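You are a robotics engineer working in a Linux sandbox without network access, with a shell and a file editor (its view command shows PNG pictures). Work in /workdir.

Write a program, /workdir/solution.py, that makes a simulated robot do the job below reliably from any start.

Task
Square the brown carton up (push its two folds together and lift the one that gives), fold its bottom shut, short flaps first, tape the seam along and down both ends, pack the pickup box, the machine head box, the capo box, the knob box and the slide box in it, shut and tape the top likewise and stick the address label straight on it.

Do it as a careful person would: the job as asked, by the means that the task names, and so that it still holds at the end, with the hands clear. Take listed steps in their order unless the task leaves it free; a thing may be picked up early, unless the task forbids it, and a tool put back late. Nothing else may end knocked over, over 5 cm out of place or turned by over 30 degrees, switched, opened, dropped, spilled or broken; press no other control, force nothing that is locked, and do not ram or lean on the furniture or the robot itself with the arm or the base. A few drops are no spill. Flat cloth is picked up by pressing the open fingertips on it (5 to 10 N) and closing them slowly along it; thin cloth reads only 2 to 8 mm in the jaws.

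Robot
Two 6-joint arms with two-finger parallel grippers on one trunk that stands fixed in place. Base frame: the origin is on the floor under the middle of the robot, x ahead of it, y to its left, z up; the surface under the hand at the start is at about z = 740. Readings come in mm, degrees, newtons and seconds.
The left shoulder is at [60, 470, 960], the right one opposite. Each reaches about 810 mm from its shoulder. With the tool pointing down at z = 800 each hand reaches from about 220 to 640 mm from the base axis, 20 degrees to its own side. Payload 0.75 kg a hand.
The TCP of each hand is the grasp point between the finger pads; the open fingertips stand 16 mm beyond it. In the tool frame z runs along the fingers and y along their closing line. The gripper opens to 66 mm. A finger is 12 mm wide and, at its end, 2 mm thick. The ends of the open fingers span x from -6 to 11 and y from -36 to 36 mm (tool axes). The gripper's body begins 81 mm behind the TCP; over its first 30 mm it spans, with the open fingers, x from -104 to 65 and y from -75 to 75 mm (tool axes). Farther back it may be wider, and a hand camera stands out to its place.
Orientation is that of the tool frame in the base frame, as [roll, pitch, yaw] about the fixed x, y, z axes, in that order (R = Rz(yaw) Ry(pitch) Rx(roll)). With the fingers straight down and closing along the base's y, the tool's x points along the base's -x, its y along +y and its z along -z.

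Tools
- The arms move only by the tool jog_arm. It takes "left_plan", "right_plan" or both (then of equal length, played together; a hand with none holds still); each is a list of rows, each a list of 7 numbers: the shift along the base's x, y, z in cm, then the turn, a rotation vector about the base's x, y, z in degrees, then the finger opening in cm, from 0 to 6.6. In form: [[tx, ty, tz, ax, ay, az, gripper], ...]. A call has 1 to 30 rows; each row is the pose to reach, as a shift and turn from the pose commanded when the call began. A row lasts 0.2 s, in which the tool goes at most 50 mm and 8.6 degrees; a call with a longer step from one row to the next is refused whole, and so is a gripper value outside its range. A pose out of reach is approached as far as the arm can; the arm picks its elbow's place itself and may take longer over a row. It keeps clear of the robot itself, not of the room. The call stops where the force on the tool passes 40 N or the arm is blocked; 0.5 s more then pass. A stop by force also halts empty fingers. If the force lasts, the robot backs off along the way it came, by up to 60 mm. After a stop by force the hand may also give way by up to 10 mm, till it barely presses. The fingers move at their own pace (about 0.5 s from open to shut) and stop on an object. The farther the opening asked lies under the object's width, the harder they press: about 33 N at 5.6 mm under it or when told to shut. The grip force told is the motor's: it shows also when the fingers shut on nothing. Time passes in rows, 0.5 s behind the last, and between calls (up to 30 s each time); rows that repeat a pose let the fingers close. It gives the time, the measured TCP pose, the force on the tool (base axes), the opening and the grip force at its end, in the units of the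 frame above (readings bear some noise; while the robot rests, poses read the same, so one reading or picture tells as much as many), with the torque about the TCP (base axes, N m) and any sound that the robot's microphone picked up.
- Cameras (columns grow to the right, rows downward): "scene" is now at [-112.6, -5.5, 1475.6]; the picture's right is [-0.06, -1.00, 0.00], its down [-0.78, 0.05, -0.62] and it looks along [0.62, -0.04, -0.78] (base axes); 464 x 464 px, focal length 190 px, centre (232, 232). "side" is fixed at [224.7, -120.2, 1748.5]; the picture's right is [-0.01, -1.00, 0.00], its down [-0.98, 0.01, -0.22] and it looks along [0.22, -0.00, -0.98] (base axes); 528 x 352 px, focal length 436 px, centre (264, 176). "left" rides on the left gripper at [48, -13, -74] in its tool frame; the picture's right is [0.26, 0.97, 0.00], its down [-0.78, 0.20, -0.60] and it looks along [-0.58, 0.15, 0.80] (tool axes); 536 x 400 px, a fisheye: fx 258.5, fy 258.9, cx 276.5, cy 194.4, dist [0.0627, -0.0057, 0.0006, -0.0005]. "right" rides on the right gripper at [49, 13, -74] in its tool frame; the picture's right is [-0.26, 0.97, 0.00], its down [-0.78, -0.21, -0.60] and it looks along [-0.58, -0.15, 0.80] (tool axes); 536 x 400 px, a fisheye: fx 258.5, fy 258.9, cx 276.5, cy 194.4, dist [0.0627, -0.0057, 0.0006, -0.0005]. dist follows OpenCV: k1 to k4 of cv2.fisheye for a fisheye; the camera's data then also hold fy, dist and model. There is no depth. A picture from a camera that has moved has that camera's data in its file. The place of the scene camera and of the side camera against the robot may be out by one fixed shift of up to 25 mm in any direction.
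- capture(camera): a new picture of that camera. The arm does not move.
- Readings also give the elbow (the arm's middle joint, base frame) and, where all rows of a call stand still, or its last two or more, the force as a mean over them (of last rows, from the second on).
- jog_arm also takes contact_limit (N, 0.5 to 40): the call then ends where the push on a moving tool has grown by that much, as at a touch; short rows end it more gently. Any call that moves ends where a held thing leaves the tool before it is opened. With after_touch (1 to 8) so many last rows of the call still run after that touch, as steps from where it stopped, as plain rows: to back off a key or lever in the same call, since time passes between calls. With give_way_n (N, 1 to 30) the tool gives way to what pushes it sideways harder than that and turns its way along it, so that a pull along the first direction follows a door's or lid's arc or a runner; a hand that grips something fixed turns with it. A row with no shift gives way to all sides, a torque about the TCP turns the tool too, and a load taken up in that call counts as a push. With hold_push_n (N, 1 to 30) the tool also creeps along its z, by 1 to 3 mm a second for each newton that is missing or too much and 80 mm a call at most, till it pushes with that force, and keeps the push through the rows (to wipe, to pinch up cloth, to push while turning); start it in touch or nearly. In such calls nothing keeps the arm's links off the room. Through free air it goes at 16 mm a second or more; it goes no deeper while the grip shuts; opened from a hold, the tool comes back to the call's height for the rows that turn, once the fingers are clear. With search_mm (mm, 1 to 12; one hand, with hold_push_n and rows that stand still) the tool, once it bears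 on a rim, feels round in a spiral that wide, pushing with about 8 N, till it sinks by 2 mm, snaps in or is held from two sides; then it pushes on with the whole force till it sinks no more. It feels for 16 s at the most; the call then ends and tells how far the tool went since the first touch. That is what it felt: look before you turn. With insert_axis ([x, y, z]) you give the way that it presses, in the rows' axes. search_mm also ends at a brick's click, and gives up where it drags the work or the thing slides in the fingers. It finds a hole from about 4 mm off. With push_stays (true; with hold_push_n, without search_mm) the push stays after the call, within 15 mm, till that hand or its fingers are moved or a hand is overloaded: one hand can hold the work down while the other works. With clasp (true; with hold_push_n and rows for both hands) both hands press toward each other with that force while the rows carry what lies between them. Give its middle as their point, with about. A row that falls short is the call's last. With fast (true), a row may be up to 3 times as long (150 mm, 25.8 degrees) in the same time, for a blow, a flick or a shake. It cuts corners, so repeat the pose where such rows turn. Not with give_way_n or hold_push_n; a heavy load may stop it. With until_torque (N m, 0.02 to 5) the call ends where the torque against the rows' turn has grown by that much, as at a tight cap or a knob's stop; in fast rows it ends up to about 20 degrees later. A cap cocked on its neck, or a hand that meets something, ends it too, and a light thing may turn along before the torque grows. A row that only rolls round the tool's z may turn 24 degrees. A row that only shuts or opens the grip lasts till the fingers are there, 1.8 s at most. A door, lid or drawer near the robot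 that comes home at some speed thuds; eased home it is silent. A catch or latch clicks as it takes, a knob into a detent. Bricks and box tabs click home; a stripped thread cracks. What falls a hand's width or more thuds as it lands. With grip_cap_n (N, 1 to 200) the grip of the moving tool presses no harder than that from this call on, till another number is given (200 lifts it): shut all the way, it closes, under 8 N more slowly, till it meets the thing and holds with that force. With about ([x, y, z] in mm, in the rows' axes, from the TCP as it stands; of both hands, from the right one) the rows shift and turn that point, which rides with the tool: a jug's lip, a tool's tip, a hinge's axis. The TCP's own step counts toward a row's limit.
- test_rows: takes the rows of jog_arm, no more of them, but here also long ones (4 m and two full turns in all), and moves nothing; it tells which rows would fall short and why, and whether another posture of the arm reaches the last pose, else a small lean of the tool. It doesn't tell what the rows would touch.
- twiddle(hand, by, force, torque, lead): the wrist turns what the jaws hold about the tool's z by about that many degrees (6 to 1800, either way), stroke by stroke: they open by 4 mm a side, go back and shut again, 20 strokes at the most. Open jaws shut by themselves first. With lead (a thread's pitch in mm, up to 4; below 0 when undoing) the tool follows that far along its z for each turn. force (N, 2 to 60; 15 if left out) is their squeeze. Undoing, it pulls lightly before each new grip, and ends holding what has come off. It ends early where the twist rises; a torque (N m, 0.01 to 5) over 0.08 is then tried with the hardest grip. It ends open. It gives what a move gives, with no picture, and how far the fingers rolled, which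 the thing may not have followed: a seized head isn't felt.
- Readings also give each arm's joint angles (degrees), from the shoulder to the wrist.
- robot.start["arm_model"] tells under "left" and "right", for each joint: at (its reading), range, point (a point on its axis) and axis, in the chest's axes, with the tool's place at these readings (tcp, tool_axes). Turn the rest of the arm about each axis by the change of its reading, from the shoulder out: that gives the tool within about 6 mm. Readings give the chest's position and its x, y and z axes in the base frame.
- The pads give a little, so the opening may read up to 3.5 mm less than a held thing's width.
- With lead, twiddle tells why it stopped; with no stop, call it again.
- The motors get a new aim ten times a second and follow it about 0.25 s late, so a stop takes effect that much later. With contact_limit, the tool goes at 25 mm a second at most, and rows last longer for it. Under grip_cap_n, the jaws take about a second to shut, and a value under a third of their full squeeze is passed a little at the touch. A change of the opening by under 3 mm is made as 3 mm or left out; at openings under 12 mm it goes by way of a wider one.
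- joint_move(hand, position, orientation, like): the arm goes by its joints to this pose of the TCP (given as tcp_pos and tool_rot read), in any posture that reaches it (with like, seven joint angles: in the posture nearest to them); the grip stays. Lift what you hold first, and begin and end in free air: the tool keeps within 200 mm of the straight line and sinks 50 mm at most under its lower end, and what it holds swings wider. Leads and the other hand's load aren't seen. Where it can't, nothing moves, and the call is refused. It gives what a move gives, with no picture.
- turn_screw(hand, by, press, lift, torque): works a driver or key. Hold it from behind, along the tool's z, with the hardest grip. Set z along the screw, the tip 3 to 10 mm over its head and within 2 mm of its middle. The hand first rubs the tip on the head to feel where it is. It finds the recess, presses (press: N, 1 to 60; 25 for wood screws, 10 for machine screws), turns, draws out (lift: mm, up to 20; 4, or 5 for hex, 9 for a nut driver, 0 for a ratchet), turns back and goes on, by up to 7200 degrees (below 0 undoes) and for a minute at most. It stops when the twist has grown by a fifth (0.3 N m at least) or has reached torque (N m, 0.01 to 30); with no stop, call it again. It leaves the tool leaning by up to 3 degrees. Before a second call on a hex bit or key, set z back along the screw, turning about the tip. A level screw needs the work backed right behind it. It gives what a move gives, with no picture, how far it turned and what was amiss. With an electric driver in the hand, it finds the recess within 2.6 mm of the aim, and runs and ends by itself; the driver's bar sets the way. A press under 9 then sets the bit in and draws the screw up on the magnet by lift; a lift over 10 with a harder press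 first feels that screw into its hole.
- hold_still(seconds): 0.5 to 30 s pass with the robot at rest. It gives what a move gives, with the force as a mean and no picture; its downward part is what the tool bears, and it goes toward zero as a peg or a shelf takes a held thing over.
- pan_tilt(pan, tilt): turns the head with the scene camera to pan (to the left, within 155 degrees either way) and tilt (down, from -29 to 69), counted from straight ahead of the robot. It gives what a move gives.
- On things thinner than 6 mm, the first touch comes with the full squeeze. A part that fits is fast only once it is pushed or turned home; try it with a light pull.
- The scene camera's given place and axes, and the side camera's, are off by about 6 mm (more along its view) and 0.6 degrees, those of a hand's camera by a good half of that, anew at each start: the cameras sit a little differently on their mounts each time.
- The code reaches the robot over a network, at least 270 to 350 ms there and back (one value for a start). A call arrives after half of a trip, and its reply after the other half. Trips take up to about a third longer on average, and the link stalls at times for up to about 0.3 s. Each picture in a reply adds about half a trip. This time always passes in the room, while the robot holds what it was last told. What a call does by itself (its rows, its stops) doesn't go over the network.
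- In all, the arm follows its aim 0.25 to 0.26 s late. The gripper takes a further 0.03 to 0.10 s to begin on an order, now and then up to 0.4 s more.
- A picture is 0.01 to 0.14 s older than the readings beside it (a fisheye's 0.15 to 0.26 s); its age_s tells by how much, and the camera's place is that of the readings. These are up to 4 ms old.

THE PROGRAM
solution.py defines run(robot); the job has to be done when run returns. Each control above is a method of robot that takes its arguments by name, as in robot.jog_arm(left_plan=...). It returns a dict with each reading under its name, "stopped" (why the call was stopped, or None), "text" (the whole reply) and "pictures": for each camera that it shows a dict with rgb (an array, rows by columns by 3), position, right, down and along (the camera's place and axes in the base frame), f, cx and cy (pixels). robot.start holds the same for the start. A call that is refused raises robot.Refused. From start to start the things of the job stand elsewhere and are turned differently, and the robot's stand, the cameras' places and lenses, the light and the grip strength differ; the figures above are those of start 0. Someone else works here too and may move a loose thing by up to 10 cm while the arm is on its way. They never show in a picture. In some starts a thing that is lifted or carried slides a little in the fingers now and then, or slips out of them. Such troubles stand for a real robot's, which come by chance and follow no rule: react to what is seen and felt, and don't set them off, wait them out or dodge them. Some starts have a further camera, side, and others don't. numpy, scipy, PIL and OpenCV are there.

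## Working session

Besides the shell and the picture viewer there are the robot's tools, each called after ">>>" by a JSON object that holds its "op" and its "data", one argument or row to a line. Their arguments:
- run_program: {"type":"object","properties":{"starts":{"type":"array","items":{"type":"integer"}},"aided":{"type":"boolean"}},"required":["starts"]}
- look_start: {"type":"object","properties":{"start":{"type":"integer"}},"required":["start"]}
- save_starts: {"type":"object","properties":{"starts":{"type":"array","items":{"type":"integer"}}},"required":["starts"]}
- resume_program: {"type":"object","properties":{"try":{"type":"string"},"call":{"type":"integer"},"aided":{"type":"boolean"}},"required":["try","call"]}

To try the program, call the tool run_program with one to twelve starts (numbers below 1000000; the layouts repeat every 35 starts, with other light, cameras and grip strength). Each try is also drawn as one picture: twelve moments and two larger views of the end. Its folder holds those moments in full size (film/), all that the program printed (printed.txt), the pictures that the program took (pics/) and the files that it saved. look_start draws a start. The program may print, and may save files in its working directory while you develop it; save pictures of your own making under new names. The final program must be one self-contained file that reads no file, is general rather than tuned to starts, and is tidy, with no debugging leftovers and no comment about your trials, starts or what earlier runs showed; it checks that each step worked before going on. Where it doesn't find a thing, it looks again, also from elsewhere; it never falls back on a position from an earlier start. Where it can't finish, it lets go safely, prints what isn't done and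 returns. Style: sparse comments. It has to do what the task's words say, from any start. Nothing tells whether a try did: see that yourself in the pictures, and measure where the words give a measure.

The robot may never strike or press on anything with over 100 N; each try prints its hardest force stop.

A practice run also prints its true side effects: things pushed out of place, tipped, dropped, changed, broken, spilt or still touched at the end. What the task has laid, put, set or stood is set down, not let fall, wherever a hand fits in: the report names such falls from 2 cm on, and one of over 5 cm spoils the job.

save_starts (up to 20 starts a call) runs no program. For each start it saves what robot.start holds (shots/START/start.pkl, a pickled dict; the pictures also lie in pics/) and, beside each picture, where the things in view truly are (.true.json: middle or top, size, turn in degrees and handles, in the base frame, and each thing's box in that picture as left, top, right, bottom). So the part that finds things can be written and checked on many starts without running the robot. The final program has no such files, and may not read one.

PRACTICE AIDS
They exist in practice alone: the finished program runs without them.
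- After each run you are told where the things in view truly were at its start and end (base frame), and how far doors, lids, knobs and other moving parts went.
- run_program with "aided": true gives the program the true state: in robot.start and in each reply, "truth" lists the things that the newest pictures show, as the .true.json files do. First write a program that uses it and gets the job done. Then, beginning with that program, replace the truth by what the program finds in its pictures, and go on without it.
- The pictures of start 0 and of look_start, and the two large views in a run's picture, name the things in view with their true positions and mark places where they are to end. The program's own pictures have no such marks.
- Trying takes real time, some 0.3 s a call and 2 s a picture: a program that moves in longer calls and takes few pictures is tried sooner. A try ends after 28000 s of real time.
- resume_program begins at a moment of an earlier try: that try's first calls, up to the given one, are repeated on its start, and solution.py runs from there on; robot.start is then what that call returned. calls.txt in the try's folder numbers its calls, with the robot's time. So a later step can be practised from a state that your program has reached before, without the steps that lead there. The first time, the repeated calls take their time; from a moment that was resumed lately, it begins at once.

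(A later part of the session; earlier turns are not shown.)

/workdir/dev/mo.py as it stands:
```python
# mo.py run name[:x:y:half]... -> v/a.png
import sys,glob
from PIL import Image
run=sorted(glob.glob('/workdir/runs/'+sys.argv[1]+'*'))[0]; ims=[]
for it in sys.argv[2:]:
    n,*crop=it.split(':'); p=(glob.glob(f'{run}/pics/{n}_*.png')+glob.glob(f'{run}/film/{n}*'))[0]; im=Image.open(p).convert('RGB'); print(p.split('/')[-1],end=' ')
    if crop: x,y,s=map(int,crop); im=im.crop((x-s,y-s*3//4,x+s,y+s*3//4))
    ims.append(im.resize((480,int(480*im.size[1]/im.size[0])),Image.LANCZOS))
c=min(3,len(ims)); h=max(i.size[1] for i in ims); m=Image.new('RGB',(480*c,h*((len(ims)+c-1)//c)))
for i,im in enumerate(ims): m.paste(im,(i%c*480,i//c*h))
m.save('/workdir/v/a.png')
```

View /workdir/v/a.png

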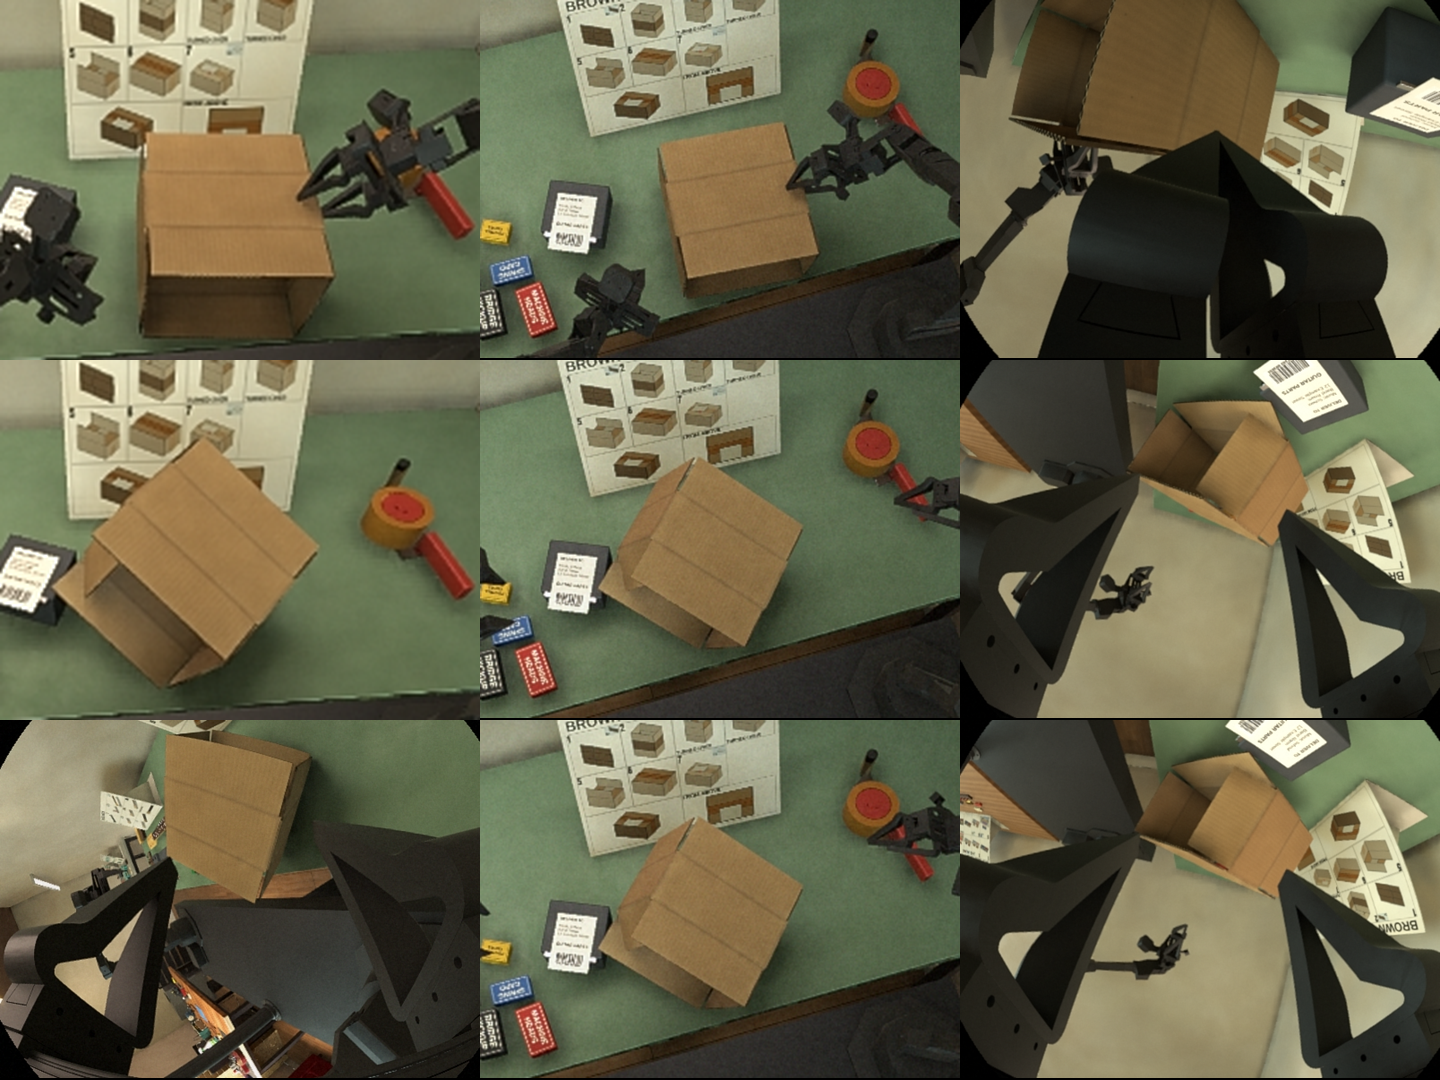

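```bash
cd /workdir && sed -n 1,135p dev/plans.py; grep -h -E "^(arc|cradled|firm|creased) " runs/107_start{2,3,21,33,26,40,44}/log.txt | /tmp/f 170 | head -40
```

```text
# ---------------------------------------------------------------- plans: ways to do a move, each a list of legs

def inside(frame, plans):
    return [[[frame @ pose for pose in leg] for leg in plan] for plan in plans]


def around(pose, xs, ys, turns):
    """Places near a pose, as (cost, pose)."""
    return [(np.hypot(x, y) / 3 + abs(yaw), place(*(pose.p + V(x, y, 0)), pose.yaw + yaw)) for x, y, yaw in product(xs, ys, turns)]


def stop_plans(flat):
    """Shut fingers stand on the table against the carton's left fold."""
    def plan(y, lean, head, roll):
        at = lambda s, z, lean: resting(V(s - LONG, y, z), pointing(head, lean, roll), 0)
        return [[at(-16, 70, lean), at(-16, 14, lean)], [at(-16, -6, lean), at(7, -6, lean)], [at(4, -5, 41)],
                [at(-25, 15, 38), at(-25, 75, 38)]]
    return inside(flat, [plan(y, lean, head, roll) for y, lean in ((-8, 32), (-8, 41), (-22, 41))
                         for head in (0, 12, 24, -12, -24) for roll in (90, -90)])


def prise_plans(flat, squeeze):
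    """Open fingers push the right fold in and lift it."""
    def plan(lean):
        at = lambda x, z: resting(V(x, 0, z), pointing(180, lean), 66)
        end = LONG + 2 * WIDE
        arc = lambda skew, more: at(LONG + 2 * WIDE * cosd(skew) - more, 2 * WIDE * sind(skew) - 6)
        return [[at(end + 16, 70), at(end + 16, 14)], [at(end + 16, -4), at(end - 18, -4)],
                [at(end - squeeze + 8, 12), at(end - squeeze, 26), arc(18, squeeze), arc(30, squeeze - 12), arc(42, 20)],
                [arc(skew, 14) for skew in (56, 70, 85)], [arc(60, 0), arc(40, -10), arc(30, -40)]]
    return inside(flat, [plan(lean) for lean in (49, 45, 53)])


def cradle_plans(tube, skew):
    """Open fingers take the upper right edge, bring it upright and bear down on it."""
    def plan(head, roll):
        def at(angle, deep, down=0.0):
            R = pointing(180 + head, min(55, 90 - angle / 2), roll)
            return tip(V(LONG + 163 * cosd(angle), 0, CARD + 163 * sind(angle) - down) + R[:, 2] * deep, R)
        arc = [at(angle, 24, max(0, angle - 50) * 0.15) for angle in np.linspace(min(skew + 8, 88), 90, 5)]
        return [[at(skew, -30) + EZ * 50, at(skew, -25)], [at(skew, 15), *arc], [arc[-1] + V(6, 0, -12)],
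                [arc[-1] + V(x, 0, z) for x, z in ((12, 1), (24, 13), (66, 44))]]
    return inside(tube, [plan(head, roll) for head in (0, 8, -8) for roll in (90, -90)])


def crease_plans(tube):
    """Shut fingers fold the left short flap in, which then keeps the tube square. They slide down it, which steadies the tube."""
    def plan(head, lean):
        R = pointing(head, lean)
        at = lambda a, r=55, z=92: tip(V(-LONG + r * sind(a) - 7 * cosd(a), 4 - HIGH / 2 - r * cosd(a) - 7 * sind(a), z), R)
        fold = [at(-15), at(10), at(35), at(60, 57, 88), at(80, 62, 80), at(105, 66, 70)]
        return [[at(-25) + V(-35, 0, 60), at(-25) - EX * 15], fold, [at(80, 62, 80), at(40), at(5), at(-25) + V(-35, 0, 60)]]
    return inside(tube, [plan(head, lean) for lean in (68, 64, 60) for head in (55, 48, 63)])


def swing_way(carton, goal, swerve=np.zeros(3)):
    """The carton's middle on its way, just clear of the table, till its rim is at a goal."""
    start, end = (rim @ Pose((0, 0, -HIGH / 2)) for rim in (carton.rim, goal))
    corners = start.inv() @ carton.faces().reshape(-1, 3)
    level = lambda pose: Pose(V(*pose.p[:2], TABLE + 17 - (corners @ pose.R[2]).min()) + swerve, pose.R)
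    return [start, start + EZ * 25, *(level(start.toward(end, t)) for t in (0.25, 0.5, 0.75)), end + EZ * 24, end + EZ * 10, end]


def swing_plans(carton, goal, swerve=np.zeros(3)):
    """Pinch the carton's upper or far long flap and carry it by that."""
    start, *carry, end = swing_way(carton, goal, swerve)

    def plan(slant, side, pitch):
        hold = Pose((WIDE * cosd(carton.skew), WIDE * sind(carton.skew), HIGH / 2 + 50),
                    axes(V(-sind(slant), 0, -cosd(slant)), y=EY * side))
        grip = start @ hold.turned(-EX * pitch, hold.p)
        return [[grip @ Pose((0, 0, -62 / cosd(slant / 1.3)))], [grip], [pose @ hold for pose in carry], [end @ hold],
                [end @ (hold + EZ * 75)]]
    return [plan(slant * side, side, pitch) for pitch in (0, 10) for slant in (0, 18, 30, -16) for side in (1, -1)]


def short_flap_plans(rim, last=95):
    """The upper of two open fingers folds the left short flap."""
    def plan(lean, roll):
        at = lambda a: finger(on_flap(0, a, 66 * cosd(lean) - 1, 20, 3), pointing(0, lean, roll), EZ)
        return [[at(-20) + EZ * 70, at(-20)], [at(a) for a in (0, 20, 40, 60, 78, last)], [at(60), at(20) + V(-30, 0, 25)]]
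    return inside(rim, [plan(lean, roll) for lean in (42, 38, 34) for roll in (90, -90)])


def wedge_plans(rim):
    """Open fingers fold the right short flap, then hold both down from the gap between them."""
    def plan(head, y):
        R = pointing(head, 0)
        at = lambda a: tip(on_flap(1, a, 66, y, 3) - EX * 34, R)
        return [[at(-24) + EZ * 45, at(-24)], [at(a) for a in (0, 20, 40, 60, 75, 90)],
                [tip(V(x, y, z), R) for x, z in ((12, -11), (-14, -13), (-3, -27))]]
    return inside(rim, [plan(head, 44) for head in (90, -90)])


def near_flap_plans(rim, angle):
    """One of two open fingers folds the near long flap and bears down on it."""
    def plan(head, lean):
        at = lambda a, r, roll: finger(on_flap(2, a, r, -80), Rx(roll) @ pointing(head, lean), EY)
        fold = [at(*key) for key in ((0, 66, 0), (20, 69, 5), (40, 71, 10), (60, 71, 15), (75, 69, 20), (90, 66, 24))]
        return [[at(angle - 28, 64, 0) + V(-45, 0, 25), at(angle - 28, 64, 0)], fold + [fold[-1] - EZ * 17],
                [fold[-1] + V(0, -15, 75)]]
    return inside(rim, [plan(head, lean) for head in (0, -10, 10, -20) for lean in (45, 38, 52)])


def far_flap_plans(rim, angle):
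    """Shut fingers draw the far long flap down."""
    def plan(head, lean):
        R = pointing(head, lean, head - 90)
        at = lambda a: tip(on_flap(3, a, 62, -60, 6), R)
        return [[tip(V(-30, 110 - angle, 100), R), at(angle - 30)], [at(a) for a in (0, 20, 40, 60, 75, 90)] + [at(90) - EZ * 10],
                [at(70), at(35) + EZ * 20, tip(V(20, 70, 110), R)]]
    return inside(rim, [plan(head, lean) for head, lean in ((130, 25), (125, 30), (120, 35), (145, 25), (160, 30))])


def span_plans(rim):
    """Open fingers press both long flaps down across the seam."""
    def plan(head, lean, roll):
        at = lambda z: tip(V(-30, 0, z), pointing(head, lean, roll))
        return [[at(100), at(72)], [at(30), at(-25)], [at(45)]]
    return inside(rim, [plan(head, lean, roll) for roll in (0, 180) for lean in (45, 38, 52) for head in (0, -10, 10)])


def steady_plans(rim):
    """Fingertips bear on the carton's top beside the gun's way."""
    def plan(x, head, lean, roll):
        at = lambda z: tip(V(x, 60, z), pointing(head, lean, roll))
        return [[at(45)], [at(-10)], [at(-26)], [at(60)]]
    return inside(rim, [plan(x, head, lean, roll) for roll in (0, 180, 90, -90) for x in (-60, -30, -90)
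                        for head in (-50, -35, -65) for lean in (50, 42, 57)])


def tape_plans(rim, hold):
    """The roller goes up the right end wall, along the seam and down the left one, the gun tilted as far as may be."""
arc #310 l e[-6.2 9.7 3.5] F[-3.9 4.8 6.9] w0 r e[-0.5 3.5 6.5] F[ 9. -3. 9.3] w45 | C[380, -36, 743] yaw-102 tilt1 lw=91.8 
cradled #314 l e[-6.2 9.7 3.5] F[-2.8 5.7 7.6] w0 r e[-5.9 3.8 17.3] F[ 0.9 -0.6 18.3] w46 | C[380, -36, 743] yaw-102 lw=91.7 
firm #326 r e[-5.1 3.8 16.9] F[ 1.7 -0.8 19. ] w46 | C[380, -36, 742] yaw-102.3 lw=91.1 
creased #328 l e[ 1.5 -3.7 -4.2] F[-3.7 -7.5 3. ] w0 r e[-3.7 6.2 17.1] F[ 2.3 0.5 19. ] w46 | C[390, -35, 742] yaw-106.3 lbf=88.5 lw=89.5 
arc #300 l e[-1.9 4.6 8. ] F[-5. 0.7 -2.5] w0 r e[4.2 1.9 7.3] F[6.4 0.5 7.3] w45 | C[394, -224, 744] yaw-90 tilt1 lw=91.1 
cradled #302 l e[-2.8 6. 7.7] F[-4.2 0.5 -3.4] w0 r e[ 0.1 3.2 12.6] F[ 5.6 -4.5 21. ] w46 | C[395, -224, 743] yaw-90 tilt1 lw=91.6 
firm #313 r e[-5.6 4. 17.6] F[-0.5 -5.5 25.1] w48 | C[396, -224, 742] yaw-90 lw=91.5 
creased #315 l e[ 2.1 -12.4 -5.4] F[-21.7 -12.6 3.7] w0 r e[ 3.3 8. 17.1] F[12.8 -2.8 30. ] w48 | C[406, -222, 742] yaw-93 bbf=5.3 lbf=80.2 lw
arc #336 l e[-5.3 1.6 3.3] F[-6.1 0.2 -2. ] w0 r e[1.4 3.6 7.2] F[10.8 -4.5 9.6] w46 | C[434, -25, 743] yaw-104 lw=90 
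cradled #340 l e[-5.7 1.7 3.4] F[-3.5 2.1 -3.2] w0 r e[-4.8 3.9 18.3] F[ 2.6 -0.9 17.1] w46 | C[435, -25, 742] yaw-104 lw=89.9 
firm #352 r e[-4.9 4. 18.2] F[ 4.5 -2.9 12.6] w46 | C[435, -25, 742] yaw-104 lw=91.1 
creased #354 l e[ 1.6 -3.1 -2.5] F[-2.3 -6.9 1.8] w0 r e[-5.4 5.7 18.3] F[ 3.5 -0.2 13.4] w46 | C[443, -25, 742] yaw-107.2 lbf=88.6 lw=91 rb
arc #482 l e[-8.4 8.1 4.3] F[-6.2 7.4 5.2] w0 r e[0.9 4.6 6.7] F[ 8.6 -3.6 9.8] w45 | C[450, 15, 743] yaw-100 lw=91.6.2 
cradled #486 l e[-8.4 8.1 4.2] F[-2.5 6.8 7.4] w0 r e[-4.9 5. 17.6] F[-0.1 0.5 14.3] w47 | C[450, 15, 743] yaw-100 lw=91.5.2 
firm #497 r e[-4. 5.3 17.3] F[ 4.5 -5.3 12.9] w47 | C[449, 15, 742] yaw-100 lw=91.2.2 
creased #499 l e[ 1.2 -3.9 -3.5] F[-2.7 -6. 2.5] w0 r e[-4.6 8. 17. ] F[ 0.9 0.6 13.7] w47 | C[459, 16, 742] yaw-104.7 lbf=88.1 lw=90.5 rbf=
arc #324 l e[0.5 2.9 9.1] F[-2.3 0.5 -3.3] w0 r e[2.5 2.6 8.9] F[5.7 2.4 8.5] w46 | C[402, -267, 744] yaw-90 tilt1 lw=91.2 
cradled #326 l e[-0. 3.4 8.9] F[-3.2 1.3 0.4] w0 r e[-0.8 3.4 13.4] F[ 3.6 -6.4 25.4] w47 | C[403, -267, 743] yaw-90 tilt1 lw=91.1 
firm #338 r e[-3.5 4.8 18.4] F[ 2. -5.4 29.7] w48 | C[403, -267, 742] yaw-89.4 lw=90.9 
arc #307 l e[-1.5 4.3 8.7] F[-0.3 0.9 -3.4] w0 r e[1.9 1.7 7.5] F[ 4.7 -2.9 5.2] w46 | C[429, -209, 745] yaw-92 tilt1 lw=91.2 
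cradled #310 l e[-2.1 4.8 8.8] F[-0.9 2.2 0.2] w0 r e[-2.9 4. 15.7] F[ 2.2 -2.8 20.4] w47 | C[431, -209, 744] yaw-92 tilt1 lw=91.1 
firm #322 r e[-3.4 4.3 17.5] F[ 2.2 -4. 23.2] w47 | C[431, -208, 742] yaw-92.2 lw=90.6 
creased #324 l e[ 2.7 -8.2 -4.3] F[-11.2 -8.3 3. ] w0 r e[-0.8 6.3 17.5] F[ 6.7 -2.1 25.1] w47 | C[438, -207, 742] yaw-95.5.2 lbf=87.3 lw=88.
arc #317 l e[-1. 6.6 9.5] F[-1.8 0.7 -2.1] w0 r e[1.1 4.5 7.7] F[ 2.4 -1.1 0.5] w45 | C[424, -177, 744] yaw-93 tilt1 lw=92.3 
cradled #321 l e[-2.8 8.4 9.4] F[-1.8 1.7 -3.8] w0 r e[-4.2 5.7 17.5] F[ 2.2 -2.1 20.6] w46 | C[425, -177, 743] yaw-94 tilt1 lw=92.4 
firm #332 r e[-4.6 5.8 17.1] F[ 0.2 -2.1 19.6] w47 | C[425, -177, 742] yaw-93 lw=90.9 
creased #334 l e[ 2.9 -7.2 -3.8] F[-7.7 -7.7 3. ] w0 r e[-1.5 6.8 17.2] F[ 3.7 -0.1 20.7] w46 | C[431, -176, 742] yaw-96.2 fbf=1 lbf=88.7 lw=89.1 rbf
```

View /workdir/runs/110_start105/film.png

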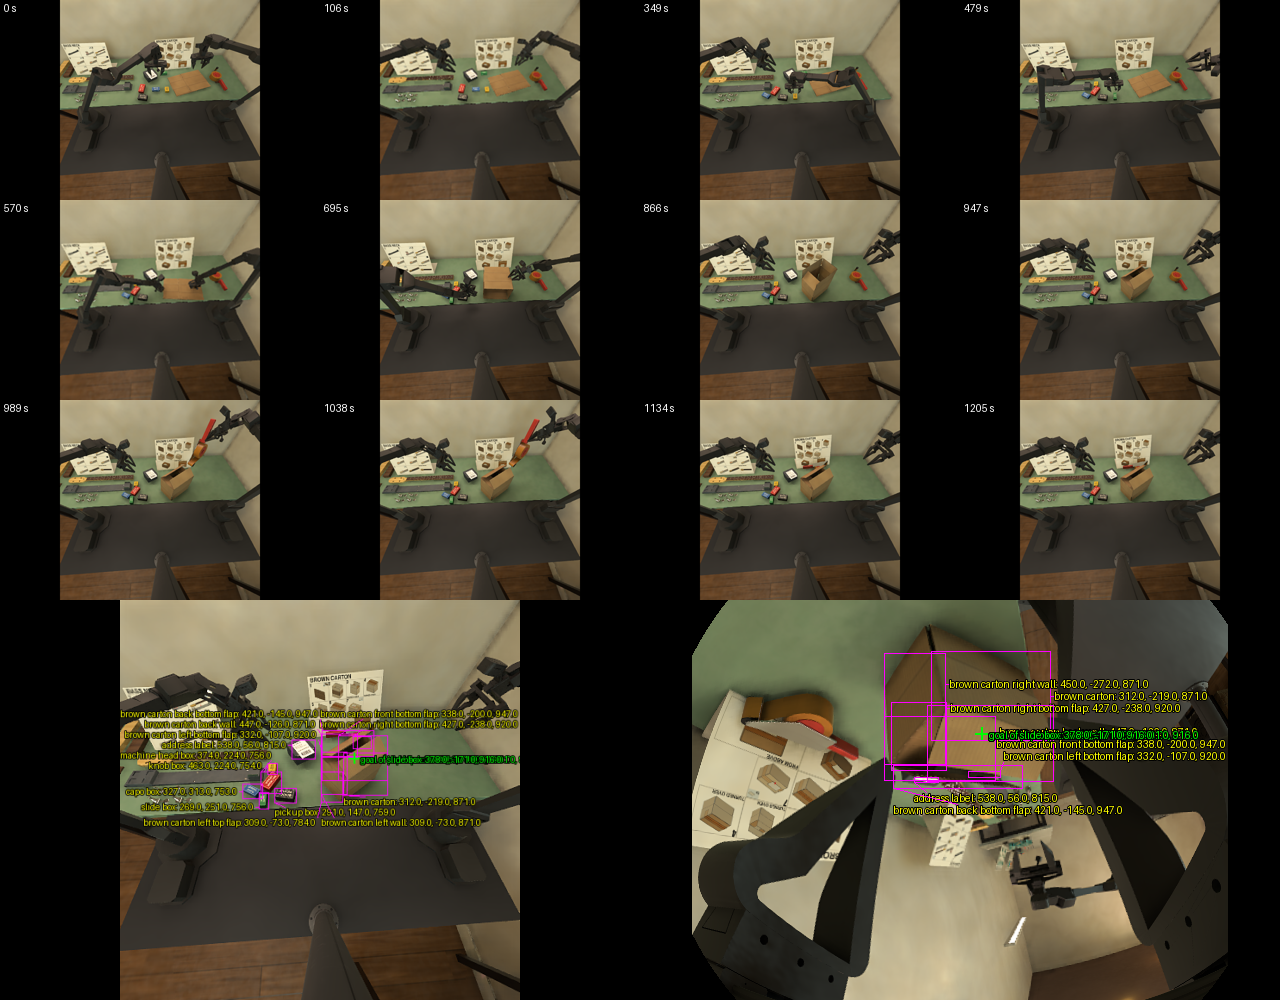

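```bash
cd /workdir && cat > dev/cl.py <<'E'
# cl.py run from to : compact calls, with picture numbers
import sys,glob,re
run=sorted(glob.glob('/workdir/runs/'+sys.argv[1]+'*'))[0]
C=[l.split() for l in open(run+'/calls.txt') if l[0].isdigit()]
P=sorted((p.split('/')[-1][:-4] for p in glob.glob(run+'/pics/*.png') if '/000_' not in p),key=lambda p:(int(p.split('_')[0]),p))
cap=[c[0] for c in C if c[3]=='capture']; M=dict(zip(cap[::-1],P[::-1])); out=[]; t0=0
for c in C:
    t=float(c[1])
    if int(sys.argv[2])<=int(c[0])<=int(sys.argv[3]):
        if c[3]=='capture':
            if M[c[0]].endswith('scene'): out.append(f'\n[{c[0]} {t:.0f}s pic {M[c[0]].split("_")[0]}]')
        else: out.append(f"{'J' if c[3]=='joint_move' else 'H' if c[3]=='pan_tilt' else ''}{t-t0:.1f}")
    t0=t
print(len(cap),len(P),' '.join(out))
E
python3 dev/cl.py 110_start105 490 630
```

```text
270 270 1.6 6.9 1.3 3.1 
[496 915s pic 523] 3.6 7.1 2.0 4.1 3.3 5.6 3.7 
[507 946s pic 534] 
[511 949s pic 538] 7.8 3.1 
[516 962s pic 543] 2.5 1.1 1.1 1.1 
[523 969s pic 550] 2.2 1.2 6.9 1.6 6.6 
[531 989s pic 558] 1.4 
[536 993s pic 563] 3.6 1.1 4.2 
[543 1004s pic 570] 2.7 1.1 5.5 6.9 2.9 2.6 3.3 3.1 
[555 1034s pic 582] 1.4 
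[560 1038s pic 587] 3.6 4.3 
[566 1048s pic 593] 2.8 1.2 1.1 1.0 5.5 6.9 2.8 2.7 3.3 3.1 
[580 1080s pic 607] 1.4 
[585 1084s pic 612] 3.6 1.1 4.2 
[592 1095s pic 619] 2.7 1.1 5.5 6.5 2.7 3.2 J1.2 3.1 J1.1 
[605 1124s pic 632] 3.9 4.0 
[611 1134s pic 638] 18.7 4.4 
[618 1160s pic 645] 18.4 4.4 
[625 1185s pic 652] 16.9 1.1
```

```bash
cd /workdir && python3 dev/mo.py 110_start105 563:330:130:110 566 570:330:130:110 573 587:330:130:110 590 619:330:130:110 622 639:300:130:170 638:290:160:100 641 640
```

```text
563_scene.png 566_right.png 570_scene.png 573_right.png 587_scene.png 590_right.png 619_scene.png 622_right.png 639_side.png 638_scene.png 641_right.png 640_left.png 
```

View /workdir/v/a.png

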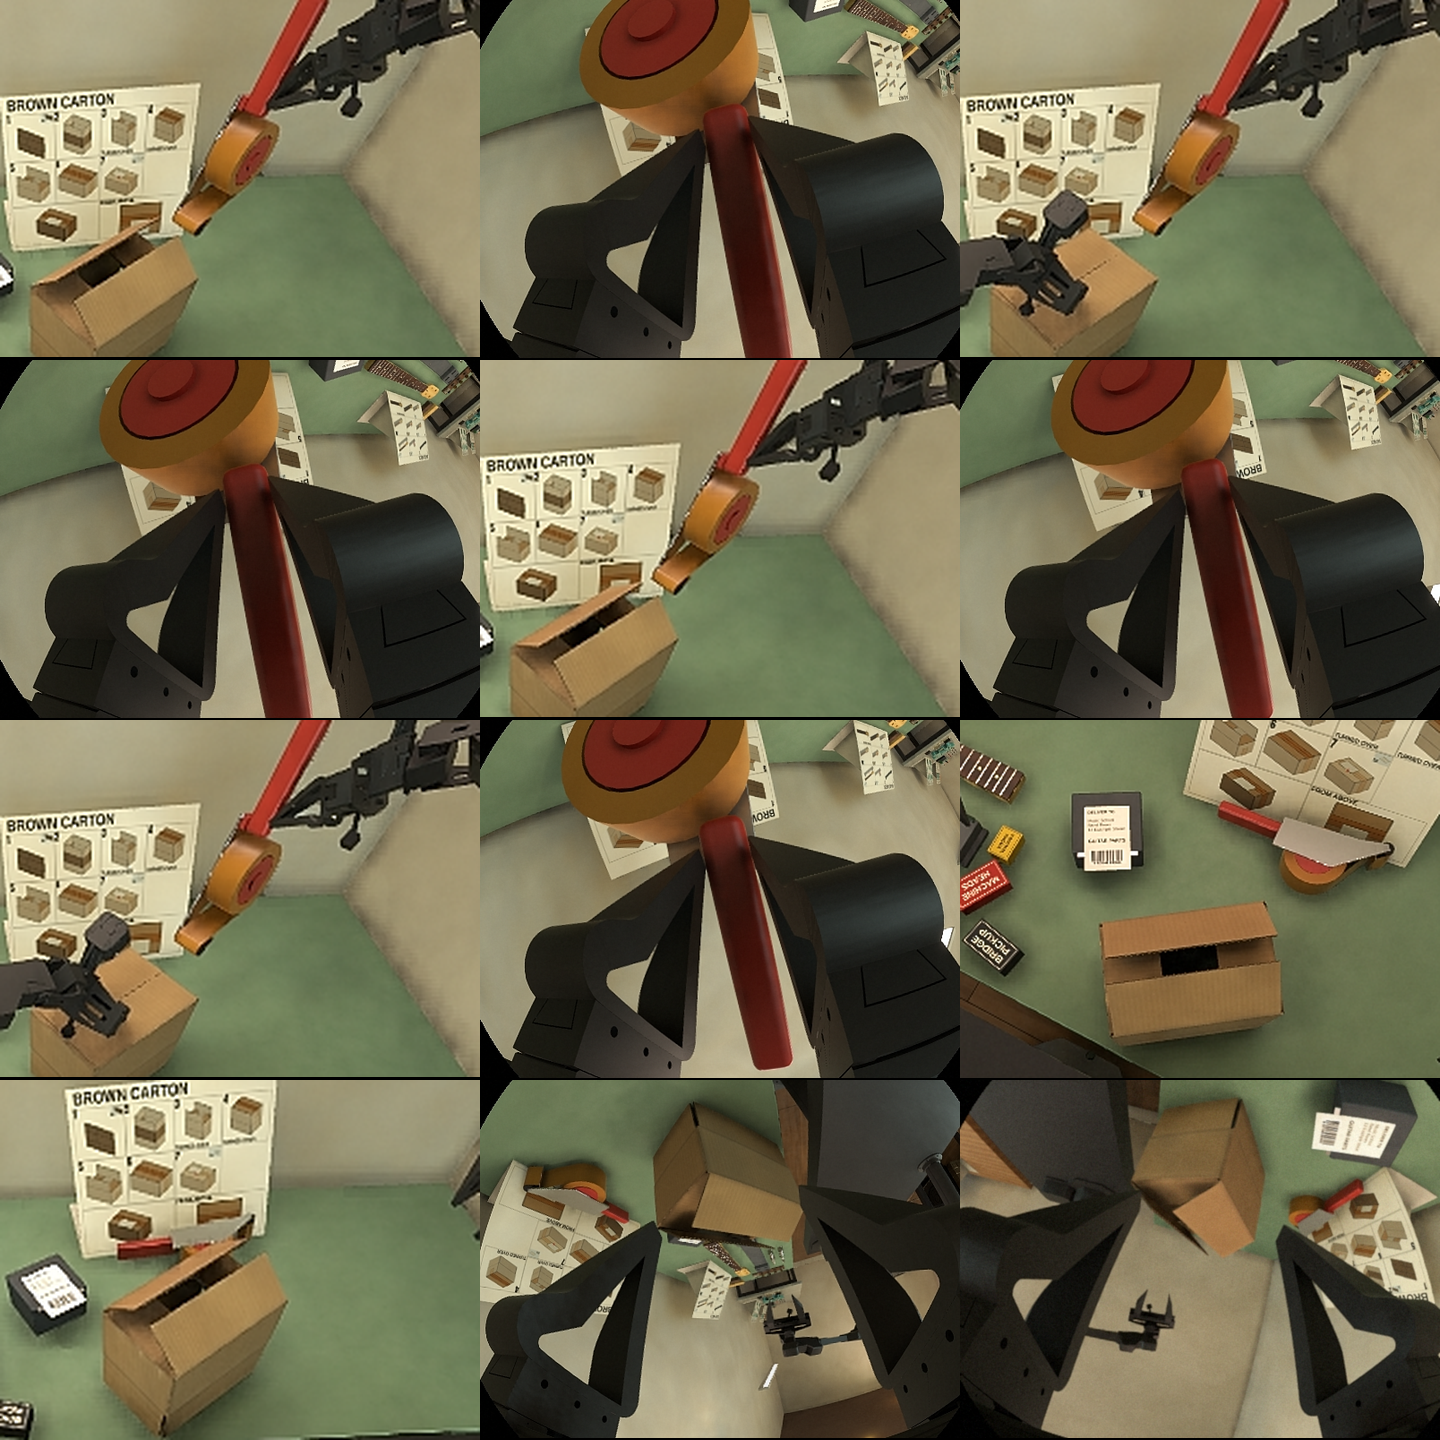

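```bash
cd /workdir && sed -n 135,252p dev/plans.py
```

```text
    """The roller goes up the right end wall, along the seam and down the left one, the gun tilted as far as may be."""
    def plan(tilt):
        legs = [[(165, 45, 15), (165, -52, 15), (140, -52, 15)], [(96, -52, 15), (96, -34, 15)],
                [(96, -5, 15), (116, 4, 15), (124, 14, 15), (121, 22, 15), (111, 21, 15), (106, 3, 15), (32, 3, 12)],
                [(-40, 3, -12), (-100, 3, -38), (-122, 3, tilt + 7), (-141, 2, tilt + 5), (-132, -1, tilt), (-122, -1, tilt)],
                [(-112, -4, tilt), (-110, -18, tilt), (-107, -38, tilt)], [(-150, -40, tilt + 5), (-180, 0, -30), (-190, 85, 0)]]
        return [[gun_at(*key) @ hold for key in leg] for leg in legs]
    return inside(rim, [plan(tilt) for tilt in (-67, -63, -58, -52)])


def clasp_way(start, end, quarter):
    """The point between the hands, as they move the carton and turn it by a quarter or not at all."""
    high = TABLE + 166
    heights = [start.p[2] + 18, high - 8, high, high, high, high - 25, end.p[2] + 15] if quarter else [start.p[2] + 8] * 7
    return [Pose(V(*(start.p + (end.p - start.p) * t)[:2], z), Rz(start.yaw + wrap(end.yaw - start.yaw) * t) @ Rx(-quarter * t))
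            for t, z in zip((0, 0, 0.1, 0.3, 0.5, 0.7, 0.9, 1, 1), (start.p[2], *heights, end.p[2]))]


def clasp_plans(arm, start, end, quarter):
    """One hand's part in moving the carton between two hands that press on its end walls."""
    first, *carry, last = clasp_way(start, end, quarter)

    def plan(slant, bias, roll):
        up = Rx(bias + quarter / 2) @ EZ
        R = axes(EX * arm.side * cosd(slant) - up * sind(slant), x=-up) @ Rz(roll)
        hand = lambda off: tip(-EX * arm.side * (LONG + 2 + off + 3 * sind(slant)), R)
        return [[first @ hand(30) + EZ * 40, first @ hand(18)], [first @ hand(-6)], [pose @ hand(-6) for pose in carry],
                [last @ hand(-6)], [last @ hand(25), last @ hand(50) + EZ * 30]]
    return [plan(slant, bias, roll) for bias in (0, 15, -15, 28, -28) for slant in ((46, 52) if quarter else (40, 32, 25))
            for roll in (90, -90)]


def spread_plans(arm, rim, angle):
    """Each hand bends one long flap outward from within."""
    k, heads, leans = (3, (0, -12, 12), (33, 38, 28)) if arm.side > 0 else (2, (90, 105, 120), (22, 30, 15))

    def plan(head, lean, roll):
        at = lambda a: tip(on_flap(k, a, 66, -20, -4), pointing(head, lean, roll))
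        return [[at(angle + 13) + EZ * 60, at(angle + 13)], [at(a) for a in (-2, -16, -30, -45)], [at(-25), at(-8) + EZ * 45]]
    return inside(rim, [plan(head, lean, roll) for roll in (0, 180, 90, -90) for lean in leans for head in heads
                        if roll != 180 or k == 2])


def drag_plans(arm, start, end, xs):
    """Fingertips press on the flat carton and take it along."""
    way = [start.toward(end, t) for t in (0.25, 0.5, 0.75, 1)]

    def plan(spot, head, lean, roll):
        R = pointing(heading((start @ spot + end @ spot) / 2 - arm.shoulder) + head, lean, roll)
        at = lambda frame, z: tip(frame @ spot + EZ * z, R)
        lag = 7 * unit(end @ spot - start @ spot + EZ * 1e-6)
        return [[at(start, 75), at(start, 13)], [at(frame, 13) + lag for frame in way], [at(end, 0), at(end, 75)]]
    return [plan(V(x, y, 9), head, lean, roll) for y in (0, 40) for x in xs
            for lean in (8, 16, 24, 33, 42, 49) for head in (0, 30, -30) for roll in (0, 180)]


def box_holds(size, packing=False):
    """Ways to take a box across its width, the plainest first, as the tool in the box's frame."""
    most = min(16, size[0] / 2 - 18)
    if packing:
        keys = [(lean, 180, -most) for lean in (0, 10, 18)]
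    else:
        keys = [(lean, roll, 8 * sind(lean)) for lean in (0, 14, 28, 40) for roll in (0, 180)]
        keys += [(lean, roll, x) for lean in (0, 20) for roll in (0, 180) for x in (most, -most)]
        keys += [(40, 0, -most / 2), (45, 0, -most / 2), (45, 180, -most / 2), (50, 0, -most / 2), (48, 0, 16 - size[0] / 2)]
    return [place(0, 0, 0, end) @ tip(V(x, 0, size[2] / 2 - 17), pointing(0, lean, roll))
            for lean, roll, x in keys for end in (0, 180)]


def rake_plans(arm, box, size, out):
    """Shut fingers hook behind a far box and draw it against a direction, best by the end that turns it toward the arm.
    Where they don't get behind it, they bear on its top."""
    x, y, _ = box.R.T @ out

    def plan(hook, head, lean):
        R = pointing(heading(box.p - arm.shoulder) + head, lean)
        at = lambda ahead, z: tip(box @ V(*hook, size[2] / 2 + z) + out * ahead, R)
        return [[at(24, 75), at(24, 20)], [at(24, -8)], [at(-44, -8)], [at(-38, 70)]]
    hooks = [(end * np.sign(x) * (size[0] / 2 - 11), np.sign(y) * size[1] / 2) for end in (-1, 0, 1) if abs(y) > 0.5]
    hooks += [(np.sign(x) * size[0] / 2, 0)] * int(abs(x) > 0.5) + [(-28 * x, -28 * y)]
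    return [plan(hook, head, lean) for hook in hooks for lean in (42, 47, 51, 35, 29, 23) for head in (0, 12, -12, 30)]


def over(tool, height, tilt):
    """A pose above another; a tilt on the way keeps the wrist from passing through its straight."""
    return tool.turned(unit(np.cross(EZ, tool.R[:, 2])) * tilt * height / 150, tool.p) + EZ * height


def hoists(gun):
    """The gun tips head down as it rises, its head just over the table, so that its weight can't turn it in the fingers.
    A swing about the head keeps the wrist from passing through its straight."""
    head = V(152, -50, -29)
    return [[gun @ Pose(head + V(-back * draw, 0, z), Rz(swing * min(1, pitch / 22)) @ Ry(pitch)) @ Pose(-head)
             for pitch, back, z in ((0, 0, 4), (10, 0, 5), (22, 12, 5), (40, 40, 5), (60, 90, 5), (62, 110, 55))]
            for swing, draw in ((12, 1), (24, 1), (36, 1), (0, 2.2), (24, 2.2), (-12, 1), (-28, 1))]


def gun_plans(gun):
    """Where the wrist can't roll as far as the handle asks, the fingers take it askew and turn it."""
    def plans(lean, tilt, skew):
        turned, hold = gun.turned(EZ * skew, gun @ HANDLE), Pose(HANDLE, pointing(0, lean, 180))
        return [[[over(turned @ hold, z, tilt) for z in (100, 50)], [turned @ hold + EZ * 2], [pose @ hold for pose in way]]
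                for way in hoists(turned)]
    return sum((plans(lean, tilt, skew) for skew in (0, 8, -8, 16) for lean in (48, 44, 53) for tilt in (0, 20, -20)), [])


def shove_plans(gun, goal):
    """Fingers take the gun's handle from above, and slide or roll it over the table."""
    points = np.vstack(gun_shape())
    way = [gun.toward(goal, t) for t in (0.25, 0.5, 0.75, 1)]
    way = [pose + EZ * (TABLE + 6 - (pose @ points)[..., 2].min()) for pose in way]
    up = max((Rx(angle) for angle in range(0, 360, 90)), key=lambda R: (gun.R @ R)[2, 2])
    holds = [Pose(HANDLE - EX * back, up @ pointing(0, lean, roll))
             for back, lean in ((0, 25), (10, 0), (0, 45), (40, 0), (45, -25)) for roll in (180, 0)]
    return [[[gun @ hold + EZ * z for z in (110, 50, 2)], [pose @ hold for pose in way]] for hold in holds]


def flip_plans(gun, goal):
```

```bash
cd /workdir && python3 dev/cl.py 110_start109 1000 1330 | cut -c1-170
```

```text
667 667 3.7 3.6 1.0 
[1003 1787s pic 1030] 4.6 4.2 
[1009 1798s pic 1036] 3.7 3.7 1.2 
[1016 1808s pic 1043] 4.6 1.2 1.2 1.1 4.3 
[1025 1822s pic 1052] 3.6 3.7 1.1 
[1032 1833s pic 1059] 4.7 1.0 1.0 1.2 4.2 
[1041 1847s pic 1068] 3.5 1.1 1.0 1.0 5.4 2.1 1.8 1.4 1.2 1.4 1.7 4.2 2.7 J2.3 4.1 
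[1060 1884s pic 1087] 2.5 2.9 1.0 1.1 6.9 1.2 7.1 4.6 1.8 1.7 1.2 1.4 1.1 1.3 1.8 2.3 5.1 5.4 2.4 3.1 7.1 1.7 
[1086 1950s pic 1113] 1.5 1.1 6.8 1.4 1.1 1.0 1.2 1.5 6.8 2.9 
[1100 1978s pic 1127] 
[1104 1980s pic 1131] 
[1108 1983s pic 1135] 7.7 2.6 
[1113 1994s pic 1140] 2.4 1.0 1.1 
[1119 2000s pic 1146] 2.1 1.2 6.8 1.6 6.9 2.3 
[1128 2023s pic 1155] 1.3 
[1133 2026s pic 1160] 5.2 J2.2 1.1 1.0 1.0 4.3 
[1143 2043s pic 1170] 3.6 1.0 1.1 1.0 5.4 2.0 1.8 1.5 1.2 1.5 1.6 4.4 2.6 3.8 J2.7 
[1162 2080s pic 1189] 2.5 2.9 1.0 1.0 6.9 1.2 6.9 4.7 1.8 1.6 1.2 1.5 1.0 1.5 1.8 2.4 4.9 5.3 2.5 2.8 6.9 1.7 
[1188 2146s pic 1215] 1.4 1.1 1.0 1.1 7.1 1.5 1.0 1.0 1.6 1.5 6.8 2.8 
[1204 2176s pic 1231] 
[1208 2179s pic 1235] 
[1212 2181s pic 1239] 7.7 2.7 1.0 
[1218 2194s pic 1245] 2.4 1.1 1.0 
[1224 2200s pic 1251] 2.1 1.2 6.8 1.8 7.0 2.2 
[1233 2222s pic 1260] 1.3 
[1238 2226s pic 1265] 5.2 J2.2 1.0 1.0 1.1 4.3 
[1248 2242s pic 1275] 3.6 3.6 1.1 
[1255 2253s pic 1282] 3.7 1.0 4.3 
[1262 2264s pic 1289] 3.6 3.7 1.1 
[1269 2274s pic 1296] 3.7 4.3 
[1275 2284s pic 1302] 2.9 3.6 1.1 
[1282 2293s pic 1309] 3.8 1.0 4.2 
[1289 2304s pic 1316] 3.2 2.6 6.9 2.0 
[1297 2321s pic 1324] 1.3 1.0 6.9 1.6 1.1 1.1 1.2 1.4 3.2 7.0 2.7 
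[1312 2351s pic 1339] 
[1316 2354s pic 1343] 
[1320 2357s pic 1347] 7.6 2.8 
[1325 2369s pic 1352] 2.3 1.1 1.1
```

View /workdir/runs/110_start109/film.png

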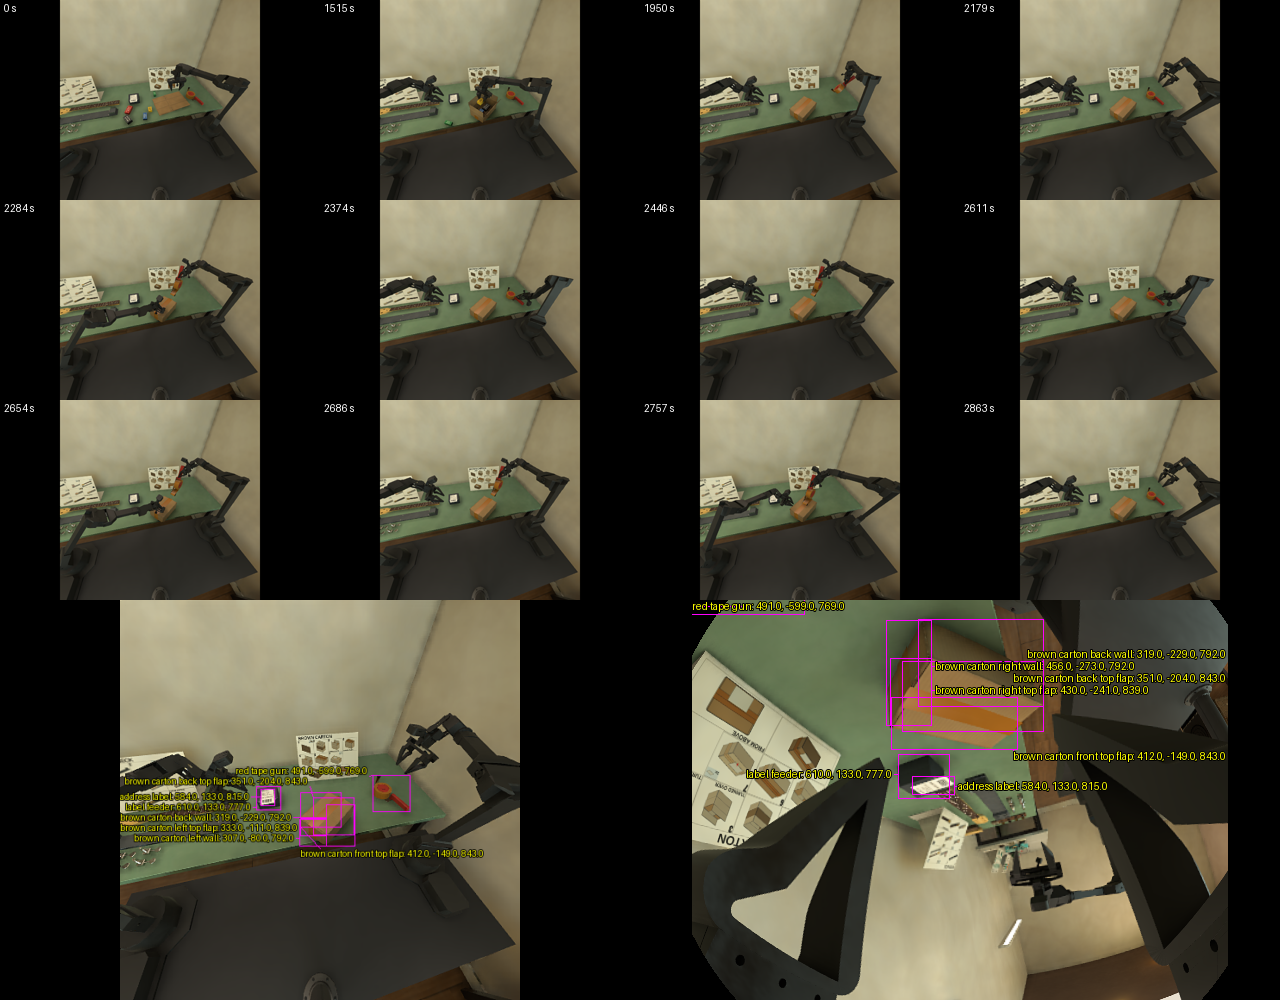

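```bash
cd /workdir && python3 dev/mo.py 110_start109 1131:235:235:60 1132:300:180:120 1133 1134 1036:235:235:70 1037:300:180:140 1038 1039 1282:235:235:70
```

```text
1131_scene.png 1132_side.png 1133_left.png 1134_right.png 1036_scene.png 1037_side.png 1038_left.png 1039_right.png 1282_scene.png 
```

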